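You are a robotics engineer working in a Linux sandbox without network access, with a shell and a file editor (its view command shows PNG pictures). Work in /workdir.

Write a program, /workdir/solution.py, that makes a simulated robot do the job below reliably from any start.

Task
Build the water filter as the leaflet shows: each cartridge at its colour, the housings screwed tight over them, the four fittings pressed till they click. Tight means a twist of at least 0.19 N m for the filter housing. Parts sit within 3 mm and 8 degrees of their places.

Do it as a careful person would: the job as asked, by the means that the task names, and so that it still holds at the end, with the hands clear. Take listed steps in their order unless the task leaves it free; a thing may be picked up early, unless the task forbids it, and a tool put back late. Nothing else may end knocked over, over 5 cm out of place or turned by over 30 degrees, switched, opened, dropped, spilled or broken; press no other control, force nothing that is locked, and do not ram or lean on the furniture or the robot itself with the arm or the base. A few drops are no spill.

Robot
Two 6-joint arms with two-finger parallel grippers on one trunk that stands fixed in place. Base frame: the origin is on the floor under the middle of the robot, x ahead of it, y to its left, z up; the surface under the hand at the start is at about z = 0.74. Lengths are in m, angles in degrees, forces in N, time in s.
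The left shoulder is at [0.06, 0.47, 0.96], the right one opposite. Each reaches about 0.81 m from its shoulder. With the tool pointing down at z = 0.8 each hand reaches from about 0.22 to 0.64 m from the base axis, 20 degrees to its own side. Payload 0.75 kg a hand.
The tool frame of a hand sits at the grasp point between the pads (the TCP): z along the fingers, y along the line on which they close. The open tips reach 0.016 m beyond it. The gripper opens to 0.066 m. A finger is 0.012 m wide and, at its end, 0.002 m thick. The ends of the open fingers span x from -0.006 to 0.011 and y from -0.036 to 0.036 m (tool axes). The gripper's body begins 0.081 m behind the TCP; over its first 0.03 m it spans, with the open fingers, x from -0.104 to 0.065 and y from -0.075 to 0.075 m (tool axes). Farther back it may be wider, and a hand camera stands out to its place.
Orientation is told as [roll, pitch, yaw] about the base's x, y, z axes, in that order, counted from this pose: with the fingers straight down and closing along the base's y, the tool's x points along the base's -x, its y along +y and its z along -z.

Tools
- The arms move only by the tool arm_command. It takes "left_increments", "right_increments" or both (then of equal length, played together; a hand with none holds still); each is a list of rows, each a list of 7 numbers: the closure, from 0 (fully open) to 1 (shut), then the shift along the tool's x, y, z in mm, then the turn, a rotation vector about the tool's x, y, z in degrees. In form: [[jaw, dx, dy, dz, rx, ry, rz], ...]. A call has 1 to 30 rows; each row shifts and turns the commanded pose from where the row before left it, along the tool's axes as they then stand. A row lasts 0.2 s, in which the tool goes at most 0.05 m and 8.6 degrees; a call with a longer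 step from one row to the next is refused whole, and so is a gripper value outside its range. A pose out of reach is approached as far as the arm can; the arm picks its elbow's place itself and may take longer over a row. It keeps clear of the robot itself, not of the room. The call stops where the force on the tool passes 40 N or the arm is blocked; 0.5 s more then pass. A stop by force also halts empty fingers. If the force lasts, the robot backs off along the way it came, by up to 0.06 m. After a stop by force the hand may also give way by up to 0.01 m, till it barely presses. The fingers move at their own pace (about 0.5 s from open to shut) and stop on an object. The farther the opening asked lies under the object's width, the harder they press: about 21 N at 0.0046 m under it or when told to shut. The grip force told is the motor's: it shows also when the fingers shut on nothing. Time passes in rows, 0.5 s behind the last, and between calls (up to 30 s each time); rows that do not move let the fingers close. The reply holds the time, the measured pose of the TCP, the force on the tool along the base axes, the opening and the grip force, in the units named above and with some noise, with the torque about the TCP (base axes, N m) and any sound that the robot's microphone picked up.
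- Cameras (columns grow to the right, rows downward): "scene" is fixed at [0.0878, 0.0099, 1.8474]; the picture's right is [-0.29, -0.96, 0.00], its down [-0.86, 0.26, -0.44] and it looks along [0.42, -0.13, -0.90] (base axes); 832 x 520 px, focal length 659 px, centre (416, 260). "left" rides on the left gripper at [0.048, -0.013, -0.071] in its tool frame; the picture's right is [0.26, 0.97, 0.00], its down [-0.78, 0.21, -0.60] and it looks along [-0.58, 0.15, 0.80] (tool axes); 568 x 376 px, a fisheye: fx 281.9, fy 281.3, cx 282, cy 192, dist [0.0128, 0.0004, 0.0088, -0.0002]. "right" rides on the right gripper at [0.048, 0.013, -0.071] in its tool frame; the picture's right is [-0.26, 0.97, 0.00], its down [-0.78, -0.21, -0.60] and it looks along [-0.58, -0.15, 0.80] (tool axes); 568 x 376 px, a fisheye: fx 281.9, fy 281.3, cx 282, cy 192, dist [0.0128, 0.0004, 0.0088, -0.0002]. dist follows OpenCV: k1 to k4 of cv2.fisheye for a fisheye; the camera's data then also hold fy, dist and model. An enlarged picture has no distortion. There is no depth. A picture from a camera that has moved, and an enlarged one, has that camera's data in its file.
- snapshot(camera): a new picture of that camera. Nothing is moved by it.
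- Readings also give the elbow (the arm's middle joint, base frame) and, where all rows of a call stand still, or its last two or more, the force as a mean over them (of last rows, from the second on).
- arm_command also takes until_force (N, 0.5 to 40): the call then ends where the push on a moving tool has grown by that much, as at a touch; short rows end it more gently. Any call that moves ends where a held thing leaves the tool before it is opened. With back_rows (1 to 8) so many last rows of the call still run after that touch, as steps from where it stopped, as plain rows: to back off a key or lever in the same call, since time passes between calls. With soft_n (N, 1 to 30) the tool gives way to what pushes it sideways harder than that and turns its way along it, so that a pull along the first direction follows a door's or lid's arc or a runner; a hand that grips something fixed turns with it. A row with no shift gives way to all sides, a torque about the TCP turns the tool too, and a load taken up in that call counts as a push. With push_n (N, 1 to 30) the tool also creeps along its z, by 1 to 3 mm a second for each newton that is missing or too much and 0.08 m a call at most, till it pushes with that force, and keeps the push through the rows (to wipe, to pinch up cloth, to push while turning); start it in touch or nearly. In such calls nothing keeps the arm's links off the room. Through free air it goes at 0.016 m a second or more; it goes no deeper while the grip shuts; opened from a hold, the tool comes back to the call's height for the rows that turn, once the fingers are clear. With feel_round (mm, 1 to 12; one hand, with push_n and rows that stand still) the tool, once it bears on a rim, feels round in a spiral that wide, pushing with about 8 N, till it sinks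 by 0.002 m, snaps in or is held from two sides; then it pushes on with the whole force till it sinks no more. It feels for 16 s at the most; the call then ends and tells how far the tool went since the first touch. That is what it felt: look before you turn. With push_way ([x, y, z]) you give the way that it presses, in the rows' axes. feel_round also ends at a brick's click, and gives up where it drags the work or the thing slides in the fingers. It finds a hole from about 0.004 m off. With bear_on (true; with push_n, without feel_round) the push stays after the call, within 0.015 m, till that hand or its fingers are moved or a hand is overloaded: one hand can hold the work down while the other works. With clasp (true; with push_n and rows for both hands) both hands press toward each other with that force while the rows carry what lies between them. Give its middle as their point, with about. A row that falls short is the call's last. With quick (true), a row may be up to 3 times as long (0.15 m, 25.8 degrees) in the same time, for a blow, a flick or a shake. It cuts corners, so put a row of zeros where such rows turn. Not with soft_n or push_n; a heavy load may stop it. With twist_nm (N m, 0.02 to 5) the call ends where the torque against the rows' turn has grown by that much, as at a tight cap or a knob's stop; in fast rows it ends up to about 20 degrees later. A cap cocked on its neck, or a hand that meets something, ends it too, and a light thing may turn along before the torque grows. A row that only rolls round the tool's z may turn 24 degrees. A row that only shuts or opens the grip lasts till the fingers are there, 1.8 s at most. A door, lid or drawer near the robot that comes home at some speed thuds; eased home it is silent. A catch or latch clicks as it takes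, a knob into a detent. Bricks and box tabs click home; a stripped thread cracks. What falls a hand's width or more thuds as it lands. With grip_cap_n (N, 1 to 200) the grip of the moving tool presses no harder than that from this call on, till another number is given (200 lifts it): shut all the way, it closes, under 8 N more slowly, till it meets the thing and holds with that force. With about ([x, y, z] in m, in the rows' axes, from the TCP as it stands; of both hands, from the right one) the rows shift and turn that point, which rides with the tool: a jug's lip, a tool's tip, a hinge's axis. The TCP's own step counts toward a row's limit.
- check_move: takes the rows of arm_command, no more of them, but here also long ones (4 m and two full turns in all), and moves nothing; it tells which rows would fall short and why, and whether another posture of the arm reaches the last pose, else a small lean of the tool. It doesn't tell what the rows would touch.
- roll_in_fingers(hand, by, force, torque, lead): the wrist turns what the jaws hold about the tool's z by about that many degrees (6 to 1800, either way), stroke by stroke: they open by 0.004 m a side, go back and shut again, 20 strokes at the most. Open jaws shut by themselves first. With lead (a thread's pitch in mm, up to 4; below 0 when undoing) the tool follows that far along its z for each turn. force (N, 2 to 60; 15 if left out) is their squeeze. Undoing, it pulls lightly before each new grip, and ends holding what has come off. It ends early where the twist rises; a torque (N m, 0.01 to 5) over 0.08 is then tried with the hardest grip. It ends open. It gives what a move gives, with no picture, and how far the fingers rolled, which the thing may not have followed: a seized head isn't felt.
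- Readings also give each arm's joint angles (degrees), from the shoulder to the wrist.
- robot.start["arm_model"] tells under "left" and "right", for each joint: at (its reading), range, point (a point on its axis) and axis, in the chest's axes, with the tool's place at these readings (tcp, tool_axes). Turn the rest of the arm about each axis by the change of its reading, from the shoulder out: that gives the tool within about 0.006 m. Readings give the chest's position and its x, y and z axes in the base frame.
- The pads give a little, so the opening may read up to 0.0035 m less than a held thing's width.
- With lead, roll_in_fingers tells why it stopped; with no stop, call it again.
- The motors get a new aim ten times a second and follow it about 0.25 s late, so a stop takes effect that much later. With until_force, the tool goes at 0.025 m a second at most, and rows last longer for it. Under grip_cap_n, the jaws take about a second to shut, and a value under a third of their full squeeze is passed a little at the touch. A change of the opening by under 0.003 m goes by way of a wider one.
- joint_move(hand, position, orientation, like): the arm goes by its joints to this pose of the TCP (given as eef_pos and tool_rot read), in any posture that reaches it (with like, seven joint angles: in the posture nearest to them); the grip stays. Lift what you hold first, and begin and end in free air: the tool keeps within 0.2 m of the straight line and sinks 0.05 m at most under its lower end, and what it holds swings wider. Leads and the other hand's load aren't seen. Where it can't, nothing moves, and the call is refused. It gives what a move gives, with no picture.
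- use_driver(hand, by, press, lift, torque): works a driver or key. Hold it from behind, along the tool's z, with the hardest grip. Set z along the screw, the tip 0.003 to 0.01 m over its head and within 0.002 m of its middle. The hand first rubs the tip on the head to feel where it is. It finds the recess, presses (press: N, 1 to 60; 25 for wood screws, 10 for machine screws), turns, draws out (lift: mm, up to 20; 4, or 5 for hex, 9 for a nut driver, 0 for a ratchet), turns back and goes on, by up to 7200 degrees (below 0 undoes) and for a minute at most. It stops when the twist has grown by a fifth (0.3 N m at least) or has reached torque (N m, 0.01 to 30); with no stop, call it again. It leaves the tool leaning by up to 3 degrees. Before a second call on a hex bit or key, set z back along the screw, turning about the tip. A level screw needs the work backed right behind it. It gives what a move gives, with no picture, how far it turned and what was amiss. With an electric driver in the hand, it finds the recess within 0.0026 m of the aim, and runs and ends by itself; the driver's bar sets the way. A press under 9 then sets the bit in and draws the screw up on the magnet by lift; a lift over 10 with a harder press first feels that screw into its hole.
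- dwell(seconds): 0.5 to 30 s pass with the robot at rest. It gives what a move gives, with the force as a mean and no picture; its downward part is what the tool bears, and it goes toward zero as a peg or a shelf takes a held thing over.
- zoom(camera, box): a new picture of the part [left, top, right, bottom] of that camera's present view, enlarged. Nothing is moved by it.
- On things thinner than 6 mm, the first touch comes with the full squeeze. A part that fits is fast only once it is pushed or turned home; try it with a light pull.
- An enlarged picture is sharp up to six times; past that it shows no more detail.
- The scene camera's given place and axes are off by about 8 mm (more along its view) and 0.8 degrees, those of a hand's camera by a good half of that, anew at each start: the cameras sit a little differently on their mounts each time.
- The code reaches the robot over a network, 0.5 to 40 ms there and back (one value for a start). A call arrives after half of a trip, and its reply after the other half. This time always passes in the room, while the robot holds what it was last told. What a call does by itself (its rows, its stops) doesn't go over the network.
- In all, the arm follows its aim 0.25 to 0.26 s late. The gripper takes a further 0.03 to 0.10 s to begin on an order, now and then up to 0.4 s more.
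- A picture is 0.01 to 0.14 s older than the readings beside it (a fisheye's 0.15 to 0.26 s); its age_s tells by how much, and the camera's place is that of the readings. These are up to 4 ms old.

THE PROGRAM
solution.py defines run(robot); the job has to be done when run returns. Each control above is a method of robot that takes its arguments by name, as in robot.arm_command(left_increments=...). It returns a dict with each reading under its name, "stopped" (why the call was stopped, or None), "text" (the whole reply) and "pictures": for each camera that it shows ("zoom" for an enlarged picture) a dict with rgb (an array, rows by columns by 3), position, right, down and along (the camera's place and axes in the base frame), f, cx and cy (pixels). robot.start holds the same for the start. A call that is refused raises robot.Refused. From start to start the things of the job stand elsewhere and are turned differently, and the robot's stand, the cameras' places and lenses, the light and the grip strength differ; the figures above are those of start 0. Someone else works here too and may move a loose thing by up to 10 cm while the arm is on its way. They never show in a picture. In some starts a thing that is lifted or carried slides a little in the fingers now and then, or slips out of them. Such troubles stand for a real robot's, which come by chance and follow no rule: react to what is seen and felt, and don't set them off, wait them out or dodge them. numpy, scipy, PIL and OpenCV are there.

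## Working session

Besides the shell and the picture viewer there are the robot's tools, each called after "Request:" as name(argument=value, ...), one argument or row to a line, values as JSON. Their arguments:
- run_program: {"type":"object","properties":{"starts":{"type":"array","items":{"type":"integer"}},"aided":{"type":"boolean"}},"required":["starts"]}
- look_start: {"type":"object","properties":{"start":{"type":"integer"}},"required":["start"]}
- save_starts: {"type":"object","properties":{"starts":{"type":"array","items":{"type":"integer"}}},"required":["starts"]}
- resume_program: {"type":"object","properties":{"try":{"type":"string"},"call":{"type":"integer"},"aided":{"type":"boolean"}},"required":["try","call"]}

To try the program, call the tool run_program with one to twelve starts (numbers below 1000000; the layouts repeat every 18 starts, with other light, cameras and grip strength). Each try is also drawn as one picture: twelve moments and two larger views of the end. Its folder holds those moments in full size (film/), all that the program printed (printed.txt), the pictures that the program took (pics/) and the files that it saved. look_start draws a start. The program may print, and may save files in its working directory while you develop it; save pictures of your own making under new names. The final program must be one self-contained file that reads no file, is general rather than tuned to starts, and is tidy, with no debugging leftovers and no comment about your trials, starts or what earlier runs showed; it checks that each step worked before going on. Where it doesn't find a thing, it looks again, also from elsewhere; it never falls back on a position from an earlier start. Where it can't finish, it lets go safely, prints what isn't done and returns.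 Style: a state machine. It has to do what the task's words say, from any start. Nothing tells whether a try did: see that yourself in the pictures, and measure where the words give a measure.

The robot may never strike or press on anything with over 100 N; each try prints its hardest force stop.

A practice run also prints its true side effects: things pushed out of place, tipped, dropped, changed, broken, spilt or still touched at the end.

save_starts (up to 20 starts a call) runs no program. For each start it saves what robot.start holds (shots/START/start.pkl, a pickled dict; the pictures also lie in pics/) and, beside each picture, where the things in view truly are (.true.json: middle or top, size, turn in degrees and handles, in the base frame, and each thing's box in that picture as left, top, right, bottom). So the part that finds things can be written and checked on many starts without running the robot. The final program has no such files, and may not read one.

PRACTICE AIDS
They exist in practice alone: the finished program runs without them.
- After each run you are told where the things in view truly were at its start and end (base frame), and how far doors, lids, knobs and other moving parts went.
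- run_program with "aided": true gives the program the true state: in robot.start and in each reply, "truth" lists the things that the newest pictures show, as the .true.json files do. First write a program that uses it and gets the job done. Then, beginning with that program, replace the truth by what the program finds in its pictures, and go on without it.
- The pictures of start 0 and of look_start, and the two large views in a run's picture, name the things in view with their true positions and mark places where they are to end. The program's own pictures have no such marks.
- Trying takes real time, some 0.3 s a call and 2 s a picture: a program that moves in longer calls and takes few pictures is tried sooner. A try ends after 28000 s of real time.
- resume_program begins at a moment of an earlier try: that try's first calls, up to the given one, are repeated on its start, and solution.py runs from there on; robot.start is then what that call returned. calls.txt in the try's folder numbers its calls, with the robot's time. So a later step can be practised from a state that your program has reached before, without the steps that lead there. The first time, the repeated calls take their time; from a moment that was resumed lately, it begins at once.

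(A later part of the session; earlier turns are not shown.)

```bash
cd /workdir; cat src/f_arm.py src/h_slide.py
```

```text
# -------------------------------------------------------------------------------------- arms

SHOULDERS = {"left": np.array([0.06, 0.47, 0.96]), "right": np.array([0.06, -0.47, 0.96])}
UPPER_ARM, UPPER_ARM_BEND = np.hypot(0.05955, 0.3), np.arctan2(0.05955, 0.3)
FOREARM, HAND = 0.3, 0.2
STRETCH = 0.6025        # from shoulder to wrist; beyond this the arm follows poorly
WRIST_TO_TOOL = np.array([[0, 0, 1.0], [0, 1, 0], [-1, 0, 0]])
TOOL_DOWN = np.diag([-1.0, 1, -1])
JOINT_LOW = np.array([-100, -60, 31, -125, 14, -165]) * DEG
JOINT_HIGH = np.array([100, 69, 160, 125, 120, 165]) * DEG
FRICTION = np.array([[0.13, 0.42, 0.42, 0.16, 0.17, 0.18], [0, 0.78, 0, 0, 0, 0]]) * DEG       # at rest, and per unit of load
SAG = np.array([0, -1.37, -0.6, -4, -1, 0]) * DEG
STIFFNESS = np.array([165.0, 230, 280, 60, 170, 11])          # N m per radian
OPEN = 0.066


def chain(shoulder, angles):
    """The tool pose at these joint angles, and each joint's axis and a point on it."""
    waist = rot_z(angles[0])
    elbow = shoulder + waist @ rot_y(angles[1] + UPPER_ARM_BEND) @ (UP * UPPER_ARM)
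    forearm = waist @ rot_y(angles[1] + angles[2] - np.pi / 2)
    wrist = elbow + forearm[:, 0] * FOREARM
    hand = forearm @ rot_x(angles[3]) @ rot_y(angles[4])
    tool = hand @ rot_x(angles[5]) @ WRIST_TO_TOOL
    axes = np.array([UP, waist[:, 1], waist[:, 1], forearm[:, 0], hand[:, 1], hand[:, 0]])
    return frame(tool, wrist + tool[:, 2] * HAND), axes, np.array([shoulder, shoulder, elbow, wrist, wrist, wrist])


def joint_angles(shoulder, poses, stretch=STRETCH):
    """Joint angles for tool poses, with the elbow up, the wrist bent forward and no farther out than this."""
    tool = poses[..., :3, :3]
    x, y, z = np.moveaxis(poses[..., :3, 3] - tool[..., 2] * HAND - shoulder, -1, 0)
    waist, out = np.arctan2(y, x), np.hypot(x, y)
    span = np.hypot(out, z)
    out, z, span = (length * np.minimum(stretch / span, 1) for length in (out, z, span))
    rise = np.arctan2(z, out) + np.arccos(np.clip((UPPER_ARM ** 2 + span ** 2 - FOREARM ** 2) / (2 * UPPER_ARM * span), -1, 1))
    pitch = np.arctan2(UPPER_ARM * np.sin(rise) - z, out - UPPER_ARM * np.cos(rise))
    ahead = np.stack([np.cos(waist) * np.cos(pitch), np.sin(waist) * np.cos(pitch), -np.sin(pitch)], -1)
    left = np.stack([-np.sin(waist), np.cos(waist), 0 * waist], -1)
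    wrist = np.stack([ahead, left, np.cross(ahead, left)], -2) @ tool @ WRIST_TO_TOOL.T
    lift = np.pi / 2 - rise - UPPER_ARM_BEND
    return np.stack([waist, lift, pitch + np.pi / 2 - lift, np.arctan2(wrist[..., 1, 0], -wrist[..., 2, 0]),
                     np.arccos(np.clip(wrist[..., 0, 0], -1, 1)), np.arctan2(wrist[..., 0, 1], wrist[..., 0, 2])], -1)


def joint_margin(angles):
    return np.minimum(angles - JOINT_LOW, JOINT_HIGH - angles).min(-1)


def play(angles):
    """The least and the greatest lead of the motors' aim at which the joints stay at these angles."""
    tool, axes, places = chain(np.zeros(3), angles)
    masses = np.array([places[2], places[3], apply(tool, (0, 0, -0.1))])
    shares = np.array([[1, 0.6, 1]] * 2 + [[0, 0.6, 1]] + [[0, 0, 1]] * 3)
    loads = np.sum(shares * np.sum(np.cross(UP, masses - places[:, None]) * axes[:, None], -1), 1)
    return SAG * loads + np.outer((-1, 1), FRICTION[0] + FRICTION[1] * np.abs(loads))


def drive(aims, rest=0, **options):
    """Leads each arm's motors through its aims, all together.  False: they were stopped or fell short."""
    stations = {arm: arm.stations(way) for arm, way in aims.items()}
    count = max(map(len, stations.values())) - 1 + rest
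    stations = {arm: way + way[-1:] * (count + 1 - len(way)) for arm, way in stations.items()}
    for first in range(0, count, 30):
        pieces = {arm: way[first:first + 31] for arm, way in stations.items()}
        rows = {arm.side + "_increments": arm.rows(piece) for arm, piece in pieces.items()}
        reply = next(iter(aims)).robot.arm_command(**rows, **options)
        arrived = not reply["stopped"] and "out of reach" not in reply["text"]
        for arm, piece in pieces.items():
            arm.take(reply)
            arm.aim, arm.aim_known = (piece[-1], arm.aim_known) if arrived else (arm.readings, False)
        if not arrived:
            return False
    return True


class Arm:
    """One arm: its calibration, and motion that makes up for the friction in its joints."""

    CALIBRATION = np.diag([*(np.array([0.8, 0.6, 0.5, 2, 1.5, 2]) * DEG), *[2.5 * MM] * 3])
    SLACK = spread(0.5 * MM, tilt=0.15 * DEG)

    def __init__(self, robot, belief, side):
        self.robot, self.belief, self.side = robot, belief, side
        self.errors = np.zeros(15)      # joint offsets, shift of the shoulder, unexplained twist
        self.slots = belief.enrol(self, 15)
        self.slack_slots = slice(self.slots.start + 9, self.slots.stop)
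        belief.fade(slice(self.slots.start, self.slack_slots.start), 0.0, self.CALIBRATION)
        belief.fade(self.slack_slots, 0.0, self.SLACK)
        self.trim = np.zeros((2, 6))    # what the joints' play differs from the usual near this posture
        self.jaw, self.held, self.readings = 0.0, None, None
        self.calibrated = self.clicked = False
        self.take(robot.start)
        self.aim = self.readings                # what the motors were last told
        self.aim_known = False
        self.lens = robot.start["pictures"][side]
        self.mount = inverse(self.read_pose(robot.start)) @ camera_pose(self.lens)
        doubt = twist_map(np.zeros(3), np.zeros(3), self.mount[:3, :3]) @ spread(2.7 * MM, 4.5 * MM, 0.3 * DEG)
        self.camera = Camera(belief, self.mount, doubt, self)

    # -- where the tool is

    def read_pose(self, reply):
        turn = Rotation.from_euler("xyz", reply[self.side + "_tool_rot"], degrees=True).as_matrix()
        return frame(turn @ TOOL_DOWN, reply[self.side + "_eef_pos"])

    def take(self, reply):
        self.reply, self.gap = reply, reply[self.side + "_finger_gap"]
        for line in reply["text"].splitlines():
            for sound in re.findall("snap|click|pop", line) if line.startswith("heard") else []:
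                self.clicked = sound != "pop"
        self.note(self.read_pose(reply))

    def note(self, read_pose):
        readings = joint_angles(SHOULDERS[self.side], read_pose, np.inf)
        if self.readings is not None:
            share = np.exp(-norm(wrap(readings - self.readings)) / 0.8)
            self.errors[9:] *= share
            self.trim *= share
            self.belief.fade(self.slack_slots, share, self.SLACK * np.sqrt(1 - share ** 2))
        self.readings = readings

    @property
    def shoulder(self):
        return SHOULDERS[self.side] + self.errors[6:9]

    @property
    def angles(self):
        return self.readings + self.errors[:6]

    @property
    def pose(self):
        return self.tool_at(self.angles)

    def tool_at(self, angles):
        pose = chain(self.shoulder, angles)[0]
        return moved(pose, self.errors[9:], pose[:3, 3])

    def solve(self, pose):
        return joint_angles(self.shoulder, moved(pose, -self.errors[9:], pose[:3, 3]))

    def joint_twists(self, point):
        _, axes, places = chain(self.shoulder, self.angles)
        return np.vstack([np.cross(axes, point - places).T, axes.T])

    def jacobian(self, point):
        jacobian = np.zeros((6, Belief.SIZE))
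        slack = twist_map(self.pose[:3, 3], point, np.eye(3))
        jacobian[:, self.slots] = np.hstack([self.joint_twists(point), np.eye(6, 3), slack])
        return jacobian

    def correct(self, step):
        self.errors += step

    @property
    def force(self):
        return np.array(self.reply[self.side + "_contact_force"])

    @property
    def twist(self):
        """The torque that resists a turn about the tool's z."""
        return -self.pose[:3, 2] @ self.reply[self.side + "_wrist_torque"]

    # -- motion

    def reset_aim(self):
        """Rows only shift the motors' aim; this sets it outright."""
        aim = self.readings + play(self.readings).mean(0)
        pose = chain(SHOULDERS[self.side], aim)[0]
        turn = Rotation.from_matrix(pose[:3, :3] @ TOOL_DOWN).as_euler("xyz", degrees=True)
        try:
            self.take(self.robot.joint_move(hand=self.side, position=pose[:3, 3].tolist(), orientation=turn.tolist(),
                                            like=list(self.reply[self.side + "_joint angles"])))
        except self.robot.Refused:
            return
        self.aim_known = not self.reply["stopped"]
        self.aim = aim if self.aim_known else self.readings

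    def stations(self, aims):
        """The motors' aim now and after each row, on a way through these joint readings."""
        stations = [self.aim]
        for goal in aims:
            change = np.abs(goal - stations[-1])
            if change[:5].any():
                samples = [chain(self.shoulder, angles)[0] for angles in np.linspace(stations[-1], goal, 7)]
                strides = [np.max(np.divide(gap_between(a, b), (0.044, 8 * DEG))) for a, b in zip(samples, samples[1:])]
                count = int(max(6 * max(strides), change.max() / (11 * DEG))) + 1
            else:
                count = int(change[5] / (23 * DEG)) + 1
            stations += list(np.linspace(stations[-1], goal, count + 1)[1:])
        return stations

    def rows(self, stations):
        poses = [chain(SHOULDERS[self.side], angles)[0] for angles in stations]
        steps = [inverse(a) @ b for a, b in zip(poses, poses[1:])]
        return [[self.jaw, *np.round([*step[:3, 3] / MM, *rotvec(step[:3, :3]) / DEG], 6).tolist()] for step in steps]

    def command(self, aims, rest=0, **options):
        return drive({self: aims}, rest, **options)

    def lead_for(self, force, point):
        """How far the aim must lead the joints for the tool to exert this force at this point."""
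        return self.joint_twists(point)[:3].T @ force / STIFFNESS

    def aims(self, path, careful=False):
        """The aims that take the joints through these true angles; careful first takes up their play."""
        here, aims = self.readings, []
        low, high = np.sort(play(here) + self.trim, 0)
        side = np.clip((self.aim - here - low) / np.maximum(high - low, 1e-6), 0, 1)
        for goal in np.array(path) - self.errors[:6]:
            side = np.where(np.abs(goal - here) > 0.05 * DEG, goal > here, side)
            low, high = np.sort(play(goal) + self.trim, 0)
            lead = low + side * (high - low)
            if careful and not aims and np.abs(here + lead - self.aim).max() > 0.4 * DEG:
                aims.append(here + lead)
            aims.append(goal + lead)
            here = goal
        return aims

    def follow(self, path, rest=0, careful=False, **options):
        return self.command(self.aims(path, careful), rest, **options)

    def straight(self, goal, count):
        start = self.pose
        return [self.solve(blend(start, goal, (k + 1) / count)) for k in range(count)]

    def line(self, goal, step=0.02, rest=0, free=True, **options):
        """Moves straight to the pose, about this far in each row; in free air, it learns from the miss."""
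        angles, end = self.angles, self.solve(goal)
        distance, angle = gap_between(self.pose, goal)
        arrived = self.follow(self.straight(goal, int(max(distance / step, angle / (6 * DEG))) + 1), rest, True, **options)
        if arrived and free:
            ways = np.where(np.abs(end - angles) > 0.05 * DEG, np.sign(end - angles), 0)
            short = np.clip(end - self.angles, -0.4 * DEG, 0.4 * DEG) * np.abs(ways)
            self.trim += short * np.where([ways < 0, ways > 0], 0.75, 0.35)
        return arrived

    def settle(self, goal, tolerance, point=(0, 0, 0), tries=3):
        """Corrects the pose until this point of the tool is within the tolerance."""
        for _ in range(tries):
            if norm(apply(self.pose, point) - apply(goal, point)) < tolerance or not self.line(goal, rest=1):
                break

    def roll(self, angle, **options):
        return self.command([self.aim + np.eye(6)[5] * angle], **options)

    def grip(self, opening, **options):
        self.jaw = float(np.clip(1 - opening / OPEN, 0, 1))
        self.command([], rest=1, **options)

    def push(self, force, point, rows=3, rest=0):
        """Leans on what the tool touches, with this force at this point and no torque."""
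        lead, band = self.lead_for(force, point), play(self.readings)
        way = self.lead_for(unit(force) * 25, point)
        goal = self.readings + lead + np.clip(band.mean(0) + way, *band)
        return self.command(np.linspace(self.aim, goal, rows + 1)[1:], rest)

    # -- seeing

    def shape(self):
        """The arm's links and hand, roughly, as they hide things from the scene camera."""
        tool, _, places = chain(self.shoulder, self.angles)
        shape = Shape().hull(np.vstack([apply(tool, gripper_balls(self.gap)[0]) + 0.02 * way for way in (*np.eye(3), *-np.eye(3))]) / MM)
        for a, b in zip(places[1:4] / MM, np.array([*places[2:4], apply(tool, (0, 0, -0.1))]) / MM):
            shape.lathe([(-40, 55), (norm(b - a) + 20, 55)], a, b - a)
        return shape

    def look(self, points, least=0.2):
        """An enlarged picture from the hand camera that takes in these points."""
        local = apply(inverse(self.camera.pose), points)
        flat = np.clip(local[:, :2] / np.maximum(local[:, 2:], 0.01), (-1.3, -0.75), (1.3, 0.75))
        (u, v), half = (flat.min(0) + flat.max(0)) / 2, max(np.ptp(flat, axis=0).max() / 2, least)
        ends = np.array([(u - half, v), (u + half, v)])
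        ends *= (self.lens["f"] * np.arctan(norm(ends)) / np.maximum(norm(ends), 1e-9))[:, None]
        height, width = self.lens["rgb"].shape[:2]
        left, right = np.clip(ends[:, 0] + self.lens["cx"], 0, width).tolist()
        middle = float(np.clip(ends[:, 1].mean() + self.lens["cy"], 12, height - 12))
        picture = self.robot.zoom(camera=self.side, box=[left, middle - 10, right, middle + 10])["pictures"]["zoom"]
        self.note(camera_pose(picture) @ inverse(self.mount))
        return View(picture, self.camera)


# -------------------------------------------------------------------------- moving the board

@dataclass
class Hold:
    """One hand's grip on a block of the board."""
    arm: Arm
    grasp: np.ndarray       # the tool's pose in the frame of the board
    width: float


@dataclass
class Slide:
    """Both hands take the board by its blocks and slide it, with all that is on it."""
    move: np.ndarray
    holds: list
    blockers: list          # parts that must be out of the way first
    cost: float


class Mover:
    """Plans slides of the board.  The base is too heavy to carry, but it rides on the board."""

    LONG_BLOCK = [((x, -105.3), 37.5, azimuth) for x in (-274, -255, -235, -216, -197) for azimuth in (0, 180)]
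    SQUARE_BLOCK = [((205.2, -105.5), 51, azimuth) for azimuth in (0, 90, 180, 270)]
    NEAREST = 0.265         # the blocks stay this far ahead, for the hands to clear the trunk

    def __init__(self, world, planner):
        self.world, self.planner = world, planner
        self.hardships = {}

    def hardship(self, move):
        """How hard the job is with the board shifted by so much, and a little reach to spare."""
        base, planner = shift(move + (0.012, 0, 0)) @ self.world.base.pose, self.planner
        key = tuple(base[:2, [0, 3]].round(2).ravel())
        if key not in self.hardships:
            built = planner.assembled(base, HOUSING) + [(TRUNK, np.eye(4))]
            strokes = [planner.best_stroke(base, place, built[:k + 1] + built[k + 2:]) for k, place in enumerate(BOSSES)]
            costs = [np.inf if stroke is None else (stroke.lean > 0) * (130 * DEG / (stroke.first - stroke.last)) ** 2 for stroke in strokes]
            costs += [2 * planner.costs_at(kind, [base @ seat.pose], planner.assembled(base, kind) + built[-1:], 0.04).min()
                      for kind, seat in FITTING_SEATS.items()]
            self.hardships[key] = np.minimum(costs, 30).sum()
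        return self.hardships[key]

    def best_hold(self, arm, grips, move, parts, fees):
        """The hold on a block that costs least, with that cost and the parts that are in its way."""
        world, planner, best = self.world, self.planner, (np.inf, None, [])
        for place, width, azimuth in grips:
            axes = np.array([leaned(azimuth * DEG, lean * DEG) for lean in (0, -15, 15, -30, 30)])
            grasps = np.array([frame(turn, np.array([*place, 8]) * MM - turn @ PINCH) for turn in axes])
            tools = world.board.pose @ grasps
            costs = planner.tool_costs(arm, tools, width * MM, planner.obstacles(*parts), HOVER)
            with world.supposing(move):
                costs += planner.tool_costs(arm, shift(move) @ tools, width * MM, planner.obstacles(*parts), HOVER, True)
            centres, radii, room = gripper_balls(opening_for(width * MM))
            points = np.concatenate([place_points(raised(tools, lift), centres) for lift in (0, 0.02)], 1)
            met = np.array([np.min(part.distance(points) - np.tile(radii + room, 2), 1) < 3 * MM for part in parts]).reshape(-1, len(axes))
            costs += fees @ met
            k = costs.argmin()
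            if costs[k] < best[0]:
                best = costs[k], Hold(arm, grasps[k], width * MM), [part for part, hit in zip(parts, met[:, k]) if hit]
        return best

    def slide(self, move, fixed=()):
        """A slide by so much, or None.  The fixed parts can't be put aside."""
        world, board = self.world, self.world.board
        parts = [part for part in world.parts if part.known and part.parent is None]
        fees = np.array([1000.0 if part in fixed else 1.0 for part in parts])
        holds = [self.best_hold(arm, grips, move, parts, fees) for arm, grips in zip(world.arms, (self.SQUARE_BLOCK, self.LONG_BLOCK))]
        blockers, cost = holds[0][2] + holds[1][2], 2 + 5 * norm(move) + holds[0][0] + holds[1][0]
        for part, fee in zip(parts, fees):
            local = apply(inverse(board.pose), part.points)
            ahead = local[:, 1] * np.sign(move @ board.pose[:3, 1])
            swept = np.any((np.abs(local[:, 0]) < 0.33) & (ahead > 0.168) & (ahead < 0.18 + norm(move)) & (local[:, 2] < 0))
            if part not in blockers and (swept or (part not in fixed and self.planner.is_crowded(part, move))):
                blockers, cost = blockers + [part], cost + fee
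        return Slide(move, [hold for _, hold, _ in holds], blockers, cost) if cost < 1000 else None

    def nearer(self, fixed):
        """The slide toward the robot that pays best, or None."""
        board = self.world.board.pose
        most = min(apply(board, np.array(HOLDERS) * MM)[:, 0].min() - self.NEAREST, 0.11)
        least, best = self.hardship(np.zeros(3)), None
        for length in [length for length in (0.03, 0.06, 0.085) if length < most - 0.01] + [most]:
            move = -unit(board[:3, 1] * (1, 1, 0)) * length
            slide = self.slide(move, fixed) if least > 2.5 and length > 0.02 and self.hardship(move) + 2 < least else None
            if slide is not None and slide.cost + self.hardship(move) < least:
                least, best = slide.cost + self.hardship(move), slide
        return best

    def hand_spaces(self, slide):
        """The room that the hands need on the blocks, as shapes."""
        shapes = []
        for hold in slide.holds:
            centres, radii, _ = gripper_balls(opening_for(hold.width))
            balls = apply(self.world.board.pose @ hold.grasp, centres)[:, None] + radii[:, None, None] * np.vstack([np.eye(3), -np.eye(3)])
            shapes.append(Shape().hull(balls.reshape(-1, 3) / MM))
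        return shapes
```

```bash
cd /workdir; cat src/d_parts.py src/e_belief.py; sed -n 1,135p src/a_geometry.py
```

```text
# ------------------------------------------------------------------------------------- parts

TABLE = 0.74
BOARD_THICKNESS = 9 * MM
BOSSES = [(-86, 24), (0, 24), (86, 24)]
INLET, VENT, TAP, OUTLET = (-104, -38), (-43, -38), (43, -38), (104, -38)
BASE_HEIGHT = 33.4 * MM
HOLDERS = [(-265.4, -105.6, 16.5), (-205.4, -105.6, 16.5), (205.1, -105.7, 17)]
STEM = [(0, 3.7), (1.5, 4.9), (12.4, 4.9)]


def base_shape():
    """The origin is the middle of the top; x runs from IN to OUT and y toward the housings."""
    shape = Shape().box((-130, -62, -26.5), (130, 62, 0), tone=1)
    shape.line([(130, -62, -26.5), (-130, -62, -26.5), (-130, 62, -26.5), (130, 62, -26.5), (130, -62, -26.5)])
    for place in BOSSES:
        shape.lathe([(0, 26.7), (1.7, 26.7)], (*place, 0), tone=-1)
        shape.lathe([(0, 23.5), (9.7, 23.5)], (*place, 0))
        shape.lathe([(9.7, 6.3), (21.3, 6.3), (25.7, 3.7)], (*place, 0), tone=-1)
    for place in (INLET, VENT, OUTLET):
        shape.ring((*place, 0), 5.4, tone=-1)
    return shape.lathe([(0, 3.9), (12, 3.9), (14, 2.5)], (*TAP, 0), tone=-1)


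def board_shape():
    """The origin is the middle of the top; the blocks with the holes are on its -y side."""
    shape = Shape().box((-317, -170, -9), (317, 170, 0), tone=0)
    shape.line([(317, -170, -9), (-317, -170, -9), (-317, 170, -9), (317, 170, -9), (317, -170, -9)])
    shape.box((-284.4, -124, 0), (-186.4, -86.5, 16.5), tone=0).box((179.7, -131, 0), (230.7, -80, 17), tone=0)
    for place in HOLDERS:
        shape.ring(place, 5.6, tone=-1)
    return shape


def leaflet_shape():
    """The origin is the middle of the front edge on the table; the sheet leans back toward y."""
    face = [(-210, 0, 1), (210, 0, 1), (210, 141, 264), (-210, 141, 264)]
    return Shape().hull(face + [(-210, 190, 0), (210, 190, 0)]).line(face + face[:1])


def cartridge_shape():
    return Shape().lathe([(0, 19.4), (91.2, 19.4)], creases=(0, 1)).ring((0, 0, 91.2), 8.75).ring((0, 0, 0), 8.75)


def housing_shape():
    shape = Shape().lathe([(0, 27.6), (16, 27.6)], creases=(0, 1))
    shape.lathe([(8, 27), (101, 27), (106.8, 24.4), (110.6, 17.5)], clear=True)
    return shape.lathe([(8, 23.9), (100.8, 23.9), (105.7, 20.6)])


def stopper_shape():
    return Shape().lathe(STEM + [(15.8, 8.2), (26.4, 8.2), (28.8, 7.2)], creases=(5,))


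def knob_shape():
    return Shape().lathe([(0, 12), (1, 13.15), (16.8, 13.15), (19, 11.5)])


def elbow_shape():
    shape = Shape().lathe([(0, 3.8), (1.5, 5), (13.2, 5), (13.2, 9), (37, 9), (38.9, 7.4)])
    return shape.lathe([(0, 7.5), (21.8, 7.5), (21.8, 5.8), (25, 5.8)], (0, 0, 30.1), (1, 0, 0), creases=(2,))


def spout_shape():
    shape = Shape().lathe(STEM + [(12.4, 12.45), (29.7, 12.45), (35, 5.3), (35, 4.5), (79.8, 4.5)])
    arc = [(26 - 26 * np.cos(a), 0, 79.8 + 26 * np.sin(a)) for a in np.arange(9) * np.pi / 8]
    joints = np.array(arc + [(52, 0, 71)])
    for a, b in zip(joints, joints[1:]):
        shape.lathe([(0, 4.5), (norm(b - a), 4.5)], a, b - a)
    del shape.rings[-19:-1]
    return shape


def finger_section(z):
    """Least and greatest x, inner and outer y of a shut finger at this z, in millimetres."""
    back = 16 - z
    return -1 - 0.36 * back, 9 + 0.196 * back, 0.1 * back, 1.7 + 0.441 * back


def finger_edges(gap):
    """The edges of the fingers that a hand camera sees clearly, in the tool frame."""
    (x0, x1, y0, y1), (u0, u1, v0, v1) = finger_section(16), finger_section(-34)
    chains = [[(u0, v0, -34), (x0, y0, 16), (x1, y0, 16)], [(x1, y1, 16), (u1, v1, -34)],
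              [(-8.9, v0, -34), (2.7, 1.75, -1.8), (9, v0, -34)]]
    shape = Shape()
    for side in (1, -1):
        for chain in chains:
            shape.line((np.array(chain) + (0, gap / MM / 2, 0)) * (1, side, 1))
    return shape


def finger_bodies(gap):
    shape = Shape()
    corners = [(x, y, z) for z in (16, -55) for x in finger_section(z)[:2] for y in finger_section(z)[2:]]
    for side in (1, -1):
        shape.hull((np.array(corners) + (0, gap / MM / 2, 0)) * (1, side, 1))
    return shape


def gripper_balls(gap):
    """Centres and radii of balls that fill the hand, in the tool frame, and the room each needs."""
    balls = []
    for z in (15, 9, 1, -9, -21, -35, -50, -68):
        x0, x1, y0, y1 = finger_section(max(z, -55))
        radius = (y1 - y0) / 2
        balls += [(x, side * (gap / MM / 2 + y0 + radius), z, radius, min(1 + (15 - z) / 12, 4))
                  for x in np.linspace(x0 + 0.7 * radius, x1 - 0.7 * radius, 3) for side in (1, -1)]
    balls += [(x, y, -93, 15, 5) for x in (8, -24) for y in (-62, -31, 0, 31, 62)]
    balls += [(x, side * y, z, r, 5) for x, y, z, r in ((52, 12, -79, 17), (-98, 8, -106, 21), (-78, 8, -116, 21)) for side in (1, -1)]
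    balls += [(32, 0, -92, 16, 5), (-52, 0, -115, 20, 5), (-10, 0, -127, 42, 5), (0, 0, -165, 38, 8), (0, 0, -205, 42, 8)]
    balls = np.array(balls) * MM
    return balls[:, :3], balls[:, 3], balls[:, 4]


# ------------------------------------------------------------------------------------ belief

class Belief:
    """One Gaussian over the errors of all poses and calibrations, updated from picture fits."""

    SIZE = 160

    def __init__(self):
        self.covariance = np.zeros((self.SIZE, self.SIZE))
        self.members, self.used = [], 0

    def enrol(self, member, count):
        self.members.append(member)
        self.used += count
        return slice(self.used - count, self.used)

    def fade(self, slots, share, doubt):
        """Keeps this share of the errors in the slots and adds new, independent doubt."""
        self.covariance[slots] *= share
        self.covariance[:, slots] *= share
        self.covariance[slots, slots] += doubt @ doubt.T

    def update(self, jacobian, prior, twist, information):
        """Takes in a fitted twist, which already weighs the picture against the prior."""
        link = self.covariance @ jacobian.T
        step = link @ np.linalg.solve(prior, twist)
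        self.covariance -= link @ information @ np.linalg.solve(np.eye(6) + prior @ information, link.T)
        self.covariance = (self.covariance + self.covariance.T) / 2
        self.correct(step)

    def observe(self, row, miss, doubt):
        """Takes in that one quantity, with this row of the Jacobian, is greater by so much."""
        link = self.covariance @ row
        variance = row @ link + doubt ** 2
        self.covariance -= np.outer(link, link) / variance
        self.correct(link * miss / variance)

    def correct(self, step):
        for member in self.members:
            member.correct(step[member.slots])

    def redefine(self, slots, jacobian):
        change = np.eye(self.SIZE)
        change[slots] = jacobian
        self.covariance = change @ self.covariance @ change.T


class Body:
    """Something with an uncertain pose in the frame of its parent, or of the robot."""

    def __init__(self, belief, local, doubt, parent=None, pivot=(0, 0, 0)):
        self.belief, self.slots, self.pivot = belief, belief.enrol(self, 6), np.array(pivot, float)
        self.put(local, doubt, parent)

    def put(self, local, doubt, parent=None):
        self.local, self.parent = local, parent
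        self.belief.fade(self.slots, 0.0, doubt)

    def pass_to(self, parent):
        """From now on it moves with this parent; what is known of its pose is kept."""
        local, middle = self.pose, self.middle
        jacobian = self.jacobian(middle)
        if parent is not None:
            local = inverse(parent.pose) @ local
            jacobian = twist_map(middle, middle, parent.pose[:3, :3].T) @ (jacobian - parent.jacobian(middle))
        self.belief.redefine(self.slots, jacobian)
        self.local, self.parent = local, parent

    def loosen(self, doubt):
        self.belief.fade(self.slots, 1.0, doubt)

    @property
    def pose(self):
        return self.local if self.parent is None else self.parent.pose @ self.local

    @property
    def middle(self):
        return apply(self.pose, self.pivot)

    def jacobian(self, point):
        """The body's twist about the point, per unit of each error."""
        jacobian = np.zeros((6, Belief.SIZE)) if self.parent is None else self.parent.jacobian(point)
        axes = np.eye(3) if self.parent is None else self.parent.pose[:3, :3]
        jacobian[:, self.slots] += twist_map(self.middle, point, axes)
        return jacobian

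    def correct(self, step):
        self.local = moved(self.local, step, apply(self.local, self.pivot))


class Camera(Body):
    white = np.full(3, 230.0)       # how it shows the top of the filter base
"""Builds the water filter with two arms, as a state machine over what the cameras show.

Every part has a shape model.  The scene camera finds the parts, the hand cameras measure each
part against the fingers or against the filter base, and a planner picks grasps that are in reach
and clear of everything else.  Lengths are in metres, angles in radians, poses are 4 x 4 matrices.
"""
import os
import re

os.environ.setdefault("OPENBLAS_NUM_THREADS", "1")

from contextlib import contextmanager
from dataclasses import dataclass

import cv2
import numpy as np
from scipy.sparse.csgraph import dijkstra
from scipy.spatial import ConvexHull
from scipy.spatial.transform import Rotation

cv2.setNumThreads(1)

DEG = np.pi / 180
MM = 1e-3
UP = np.array([0.0, 0.0, 1.0])


# ---------------------------------------------------------------------------------- geometry

def rot_x(a):
    c, s = np.cos(a), np.sin(a)
    return np.array([[1, 0, 0], [0, c, -s], [0, s, c]])


def rot_y(a):
    c, s = np.cos(a), np.sin(a)
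    return np.array([[c, 0, s], [0, 1, 0], [-s, 0, c]])


def rot_z(a):
    c, s = np.cos(a), np.sin(a)
    return np.array([[c, -s, 0], [s, c, 0], [0, 0, 1]])


def rot(vector):
    return Rotation.from_rotvec(vector).as_matrix()


def rotvec(matrix):
    return Rotation.from_matrix(matrix).as_rotvec()


def frame(rotation=None, origin=(0, 0, 0)):
    pose = np.eye(4)
    if rotation is not None:
        pose[:3, :3] = rotation
    pose[:3, 3] = origin
    return pose


def shift(vector):
    return frame(None, vector)


def inverse(pose):
    return frame(pose[:3, :3].T, -pose[:3, :3].T @ pose[:3, 3])


def apply(pose, points):
    return np.asarray(points) @ pose[:3, :3].T + pose[:3, 3]


def norm(vectors):
    return np.sqrt(np.einsum("...k,...k", vectors, vectors))


def unit(vectors):
    return vectors / np.maximum(norm(vectors), 1e-12)[..., None]


def cross(a, b):
    return np.array([a[1] * b[2] - a[2] * b[1], a[2] * b[0] - a[0] * b[2], a[0] * b[1] - a[1] * b[0]])


def circle(axis, count):
    """Directions all round the axis, and the tangents there."""
    angles = np.arange(count)[:, None] * 2 * np.pi / count
    first = unit(cross(axis, (0.3, 0.8, 0.5)))
    second = cross(axis, first)
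    return np.cos(angles) * first + np.sin(angles) * second, np.cos(angles) * second - np.sin(angles) * first


def angle_between(a, b):
    return np.arccos(np.clip(unit(a) @ unit(b), -1, 1))


def wrap(angle):
    return (angle + np.pi) % (2 * np.pi) - np.pi


def heading(vector):
    return np.arctan2(vector[1], vector[0])


def turn_onto(a, b):
    """The least rotation that takes direction a to direction b."""
    return rot(unit(cross(a, b)) * angle_between(a, b))


def moved(pose, twist, pivot):
    """The pose, turned by twist[3:] about the pivot and shifted by twist[:3]."""
    turn = rot(twist[3:])
    return frame(turn, pivot + twist[:3] - turn @ pivot) @ pose


def twist_between(a, b, pivot):
    """The twist about the pivot that takes pose a to pose b."""
    change = b @ inverse(a)
    return np.concatenate([apply(change, pivot) - pivot, rotvec(change[:3, :3])])


def twist_map(origin, point, axes):
    """Turns a twist about the origin, given in these axes, into a twist about the point."""
    return np.block([[axes, np.cross(axes.T, point - origin).T], [np.zeros((3, 3)), axes]])


def blend(a, b, share):
    turn = rotvec(a[:3, :3].T @ b[:3, :3])
    return frame(a[:3, :3] @ rot(turn * share), a[:3, 3] + (b[:3, 3] - a[:3, 3]) * share)


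def gap_between(a, b):
    """Distance and angle from one pose to another."""
    cosine = (np.sum(a[:3, :3] * b[:3, :3]) - 1) / 2
    return norm(a[:3, 3] - b[:3, 3]), np.arccos(np.clip(cosine, -1, 1))
```

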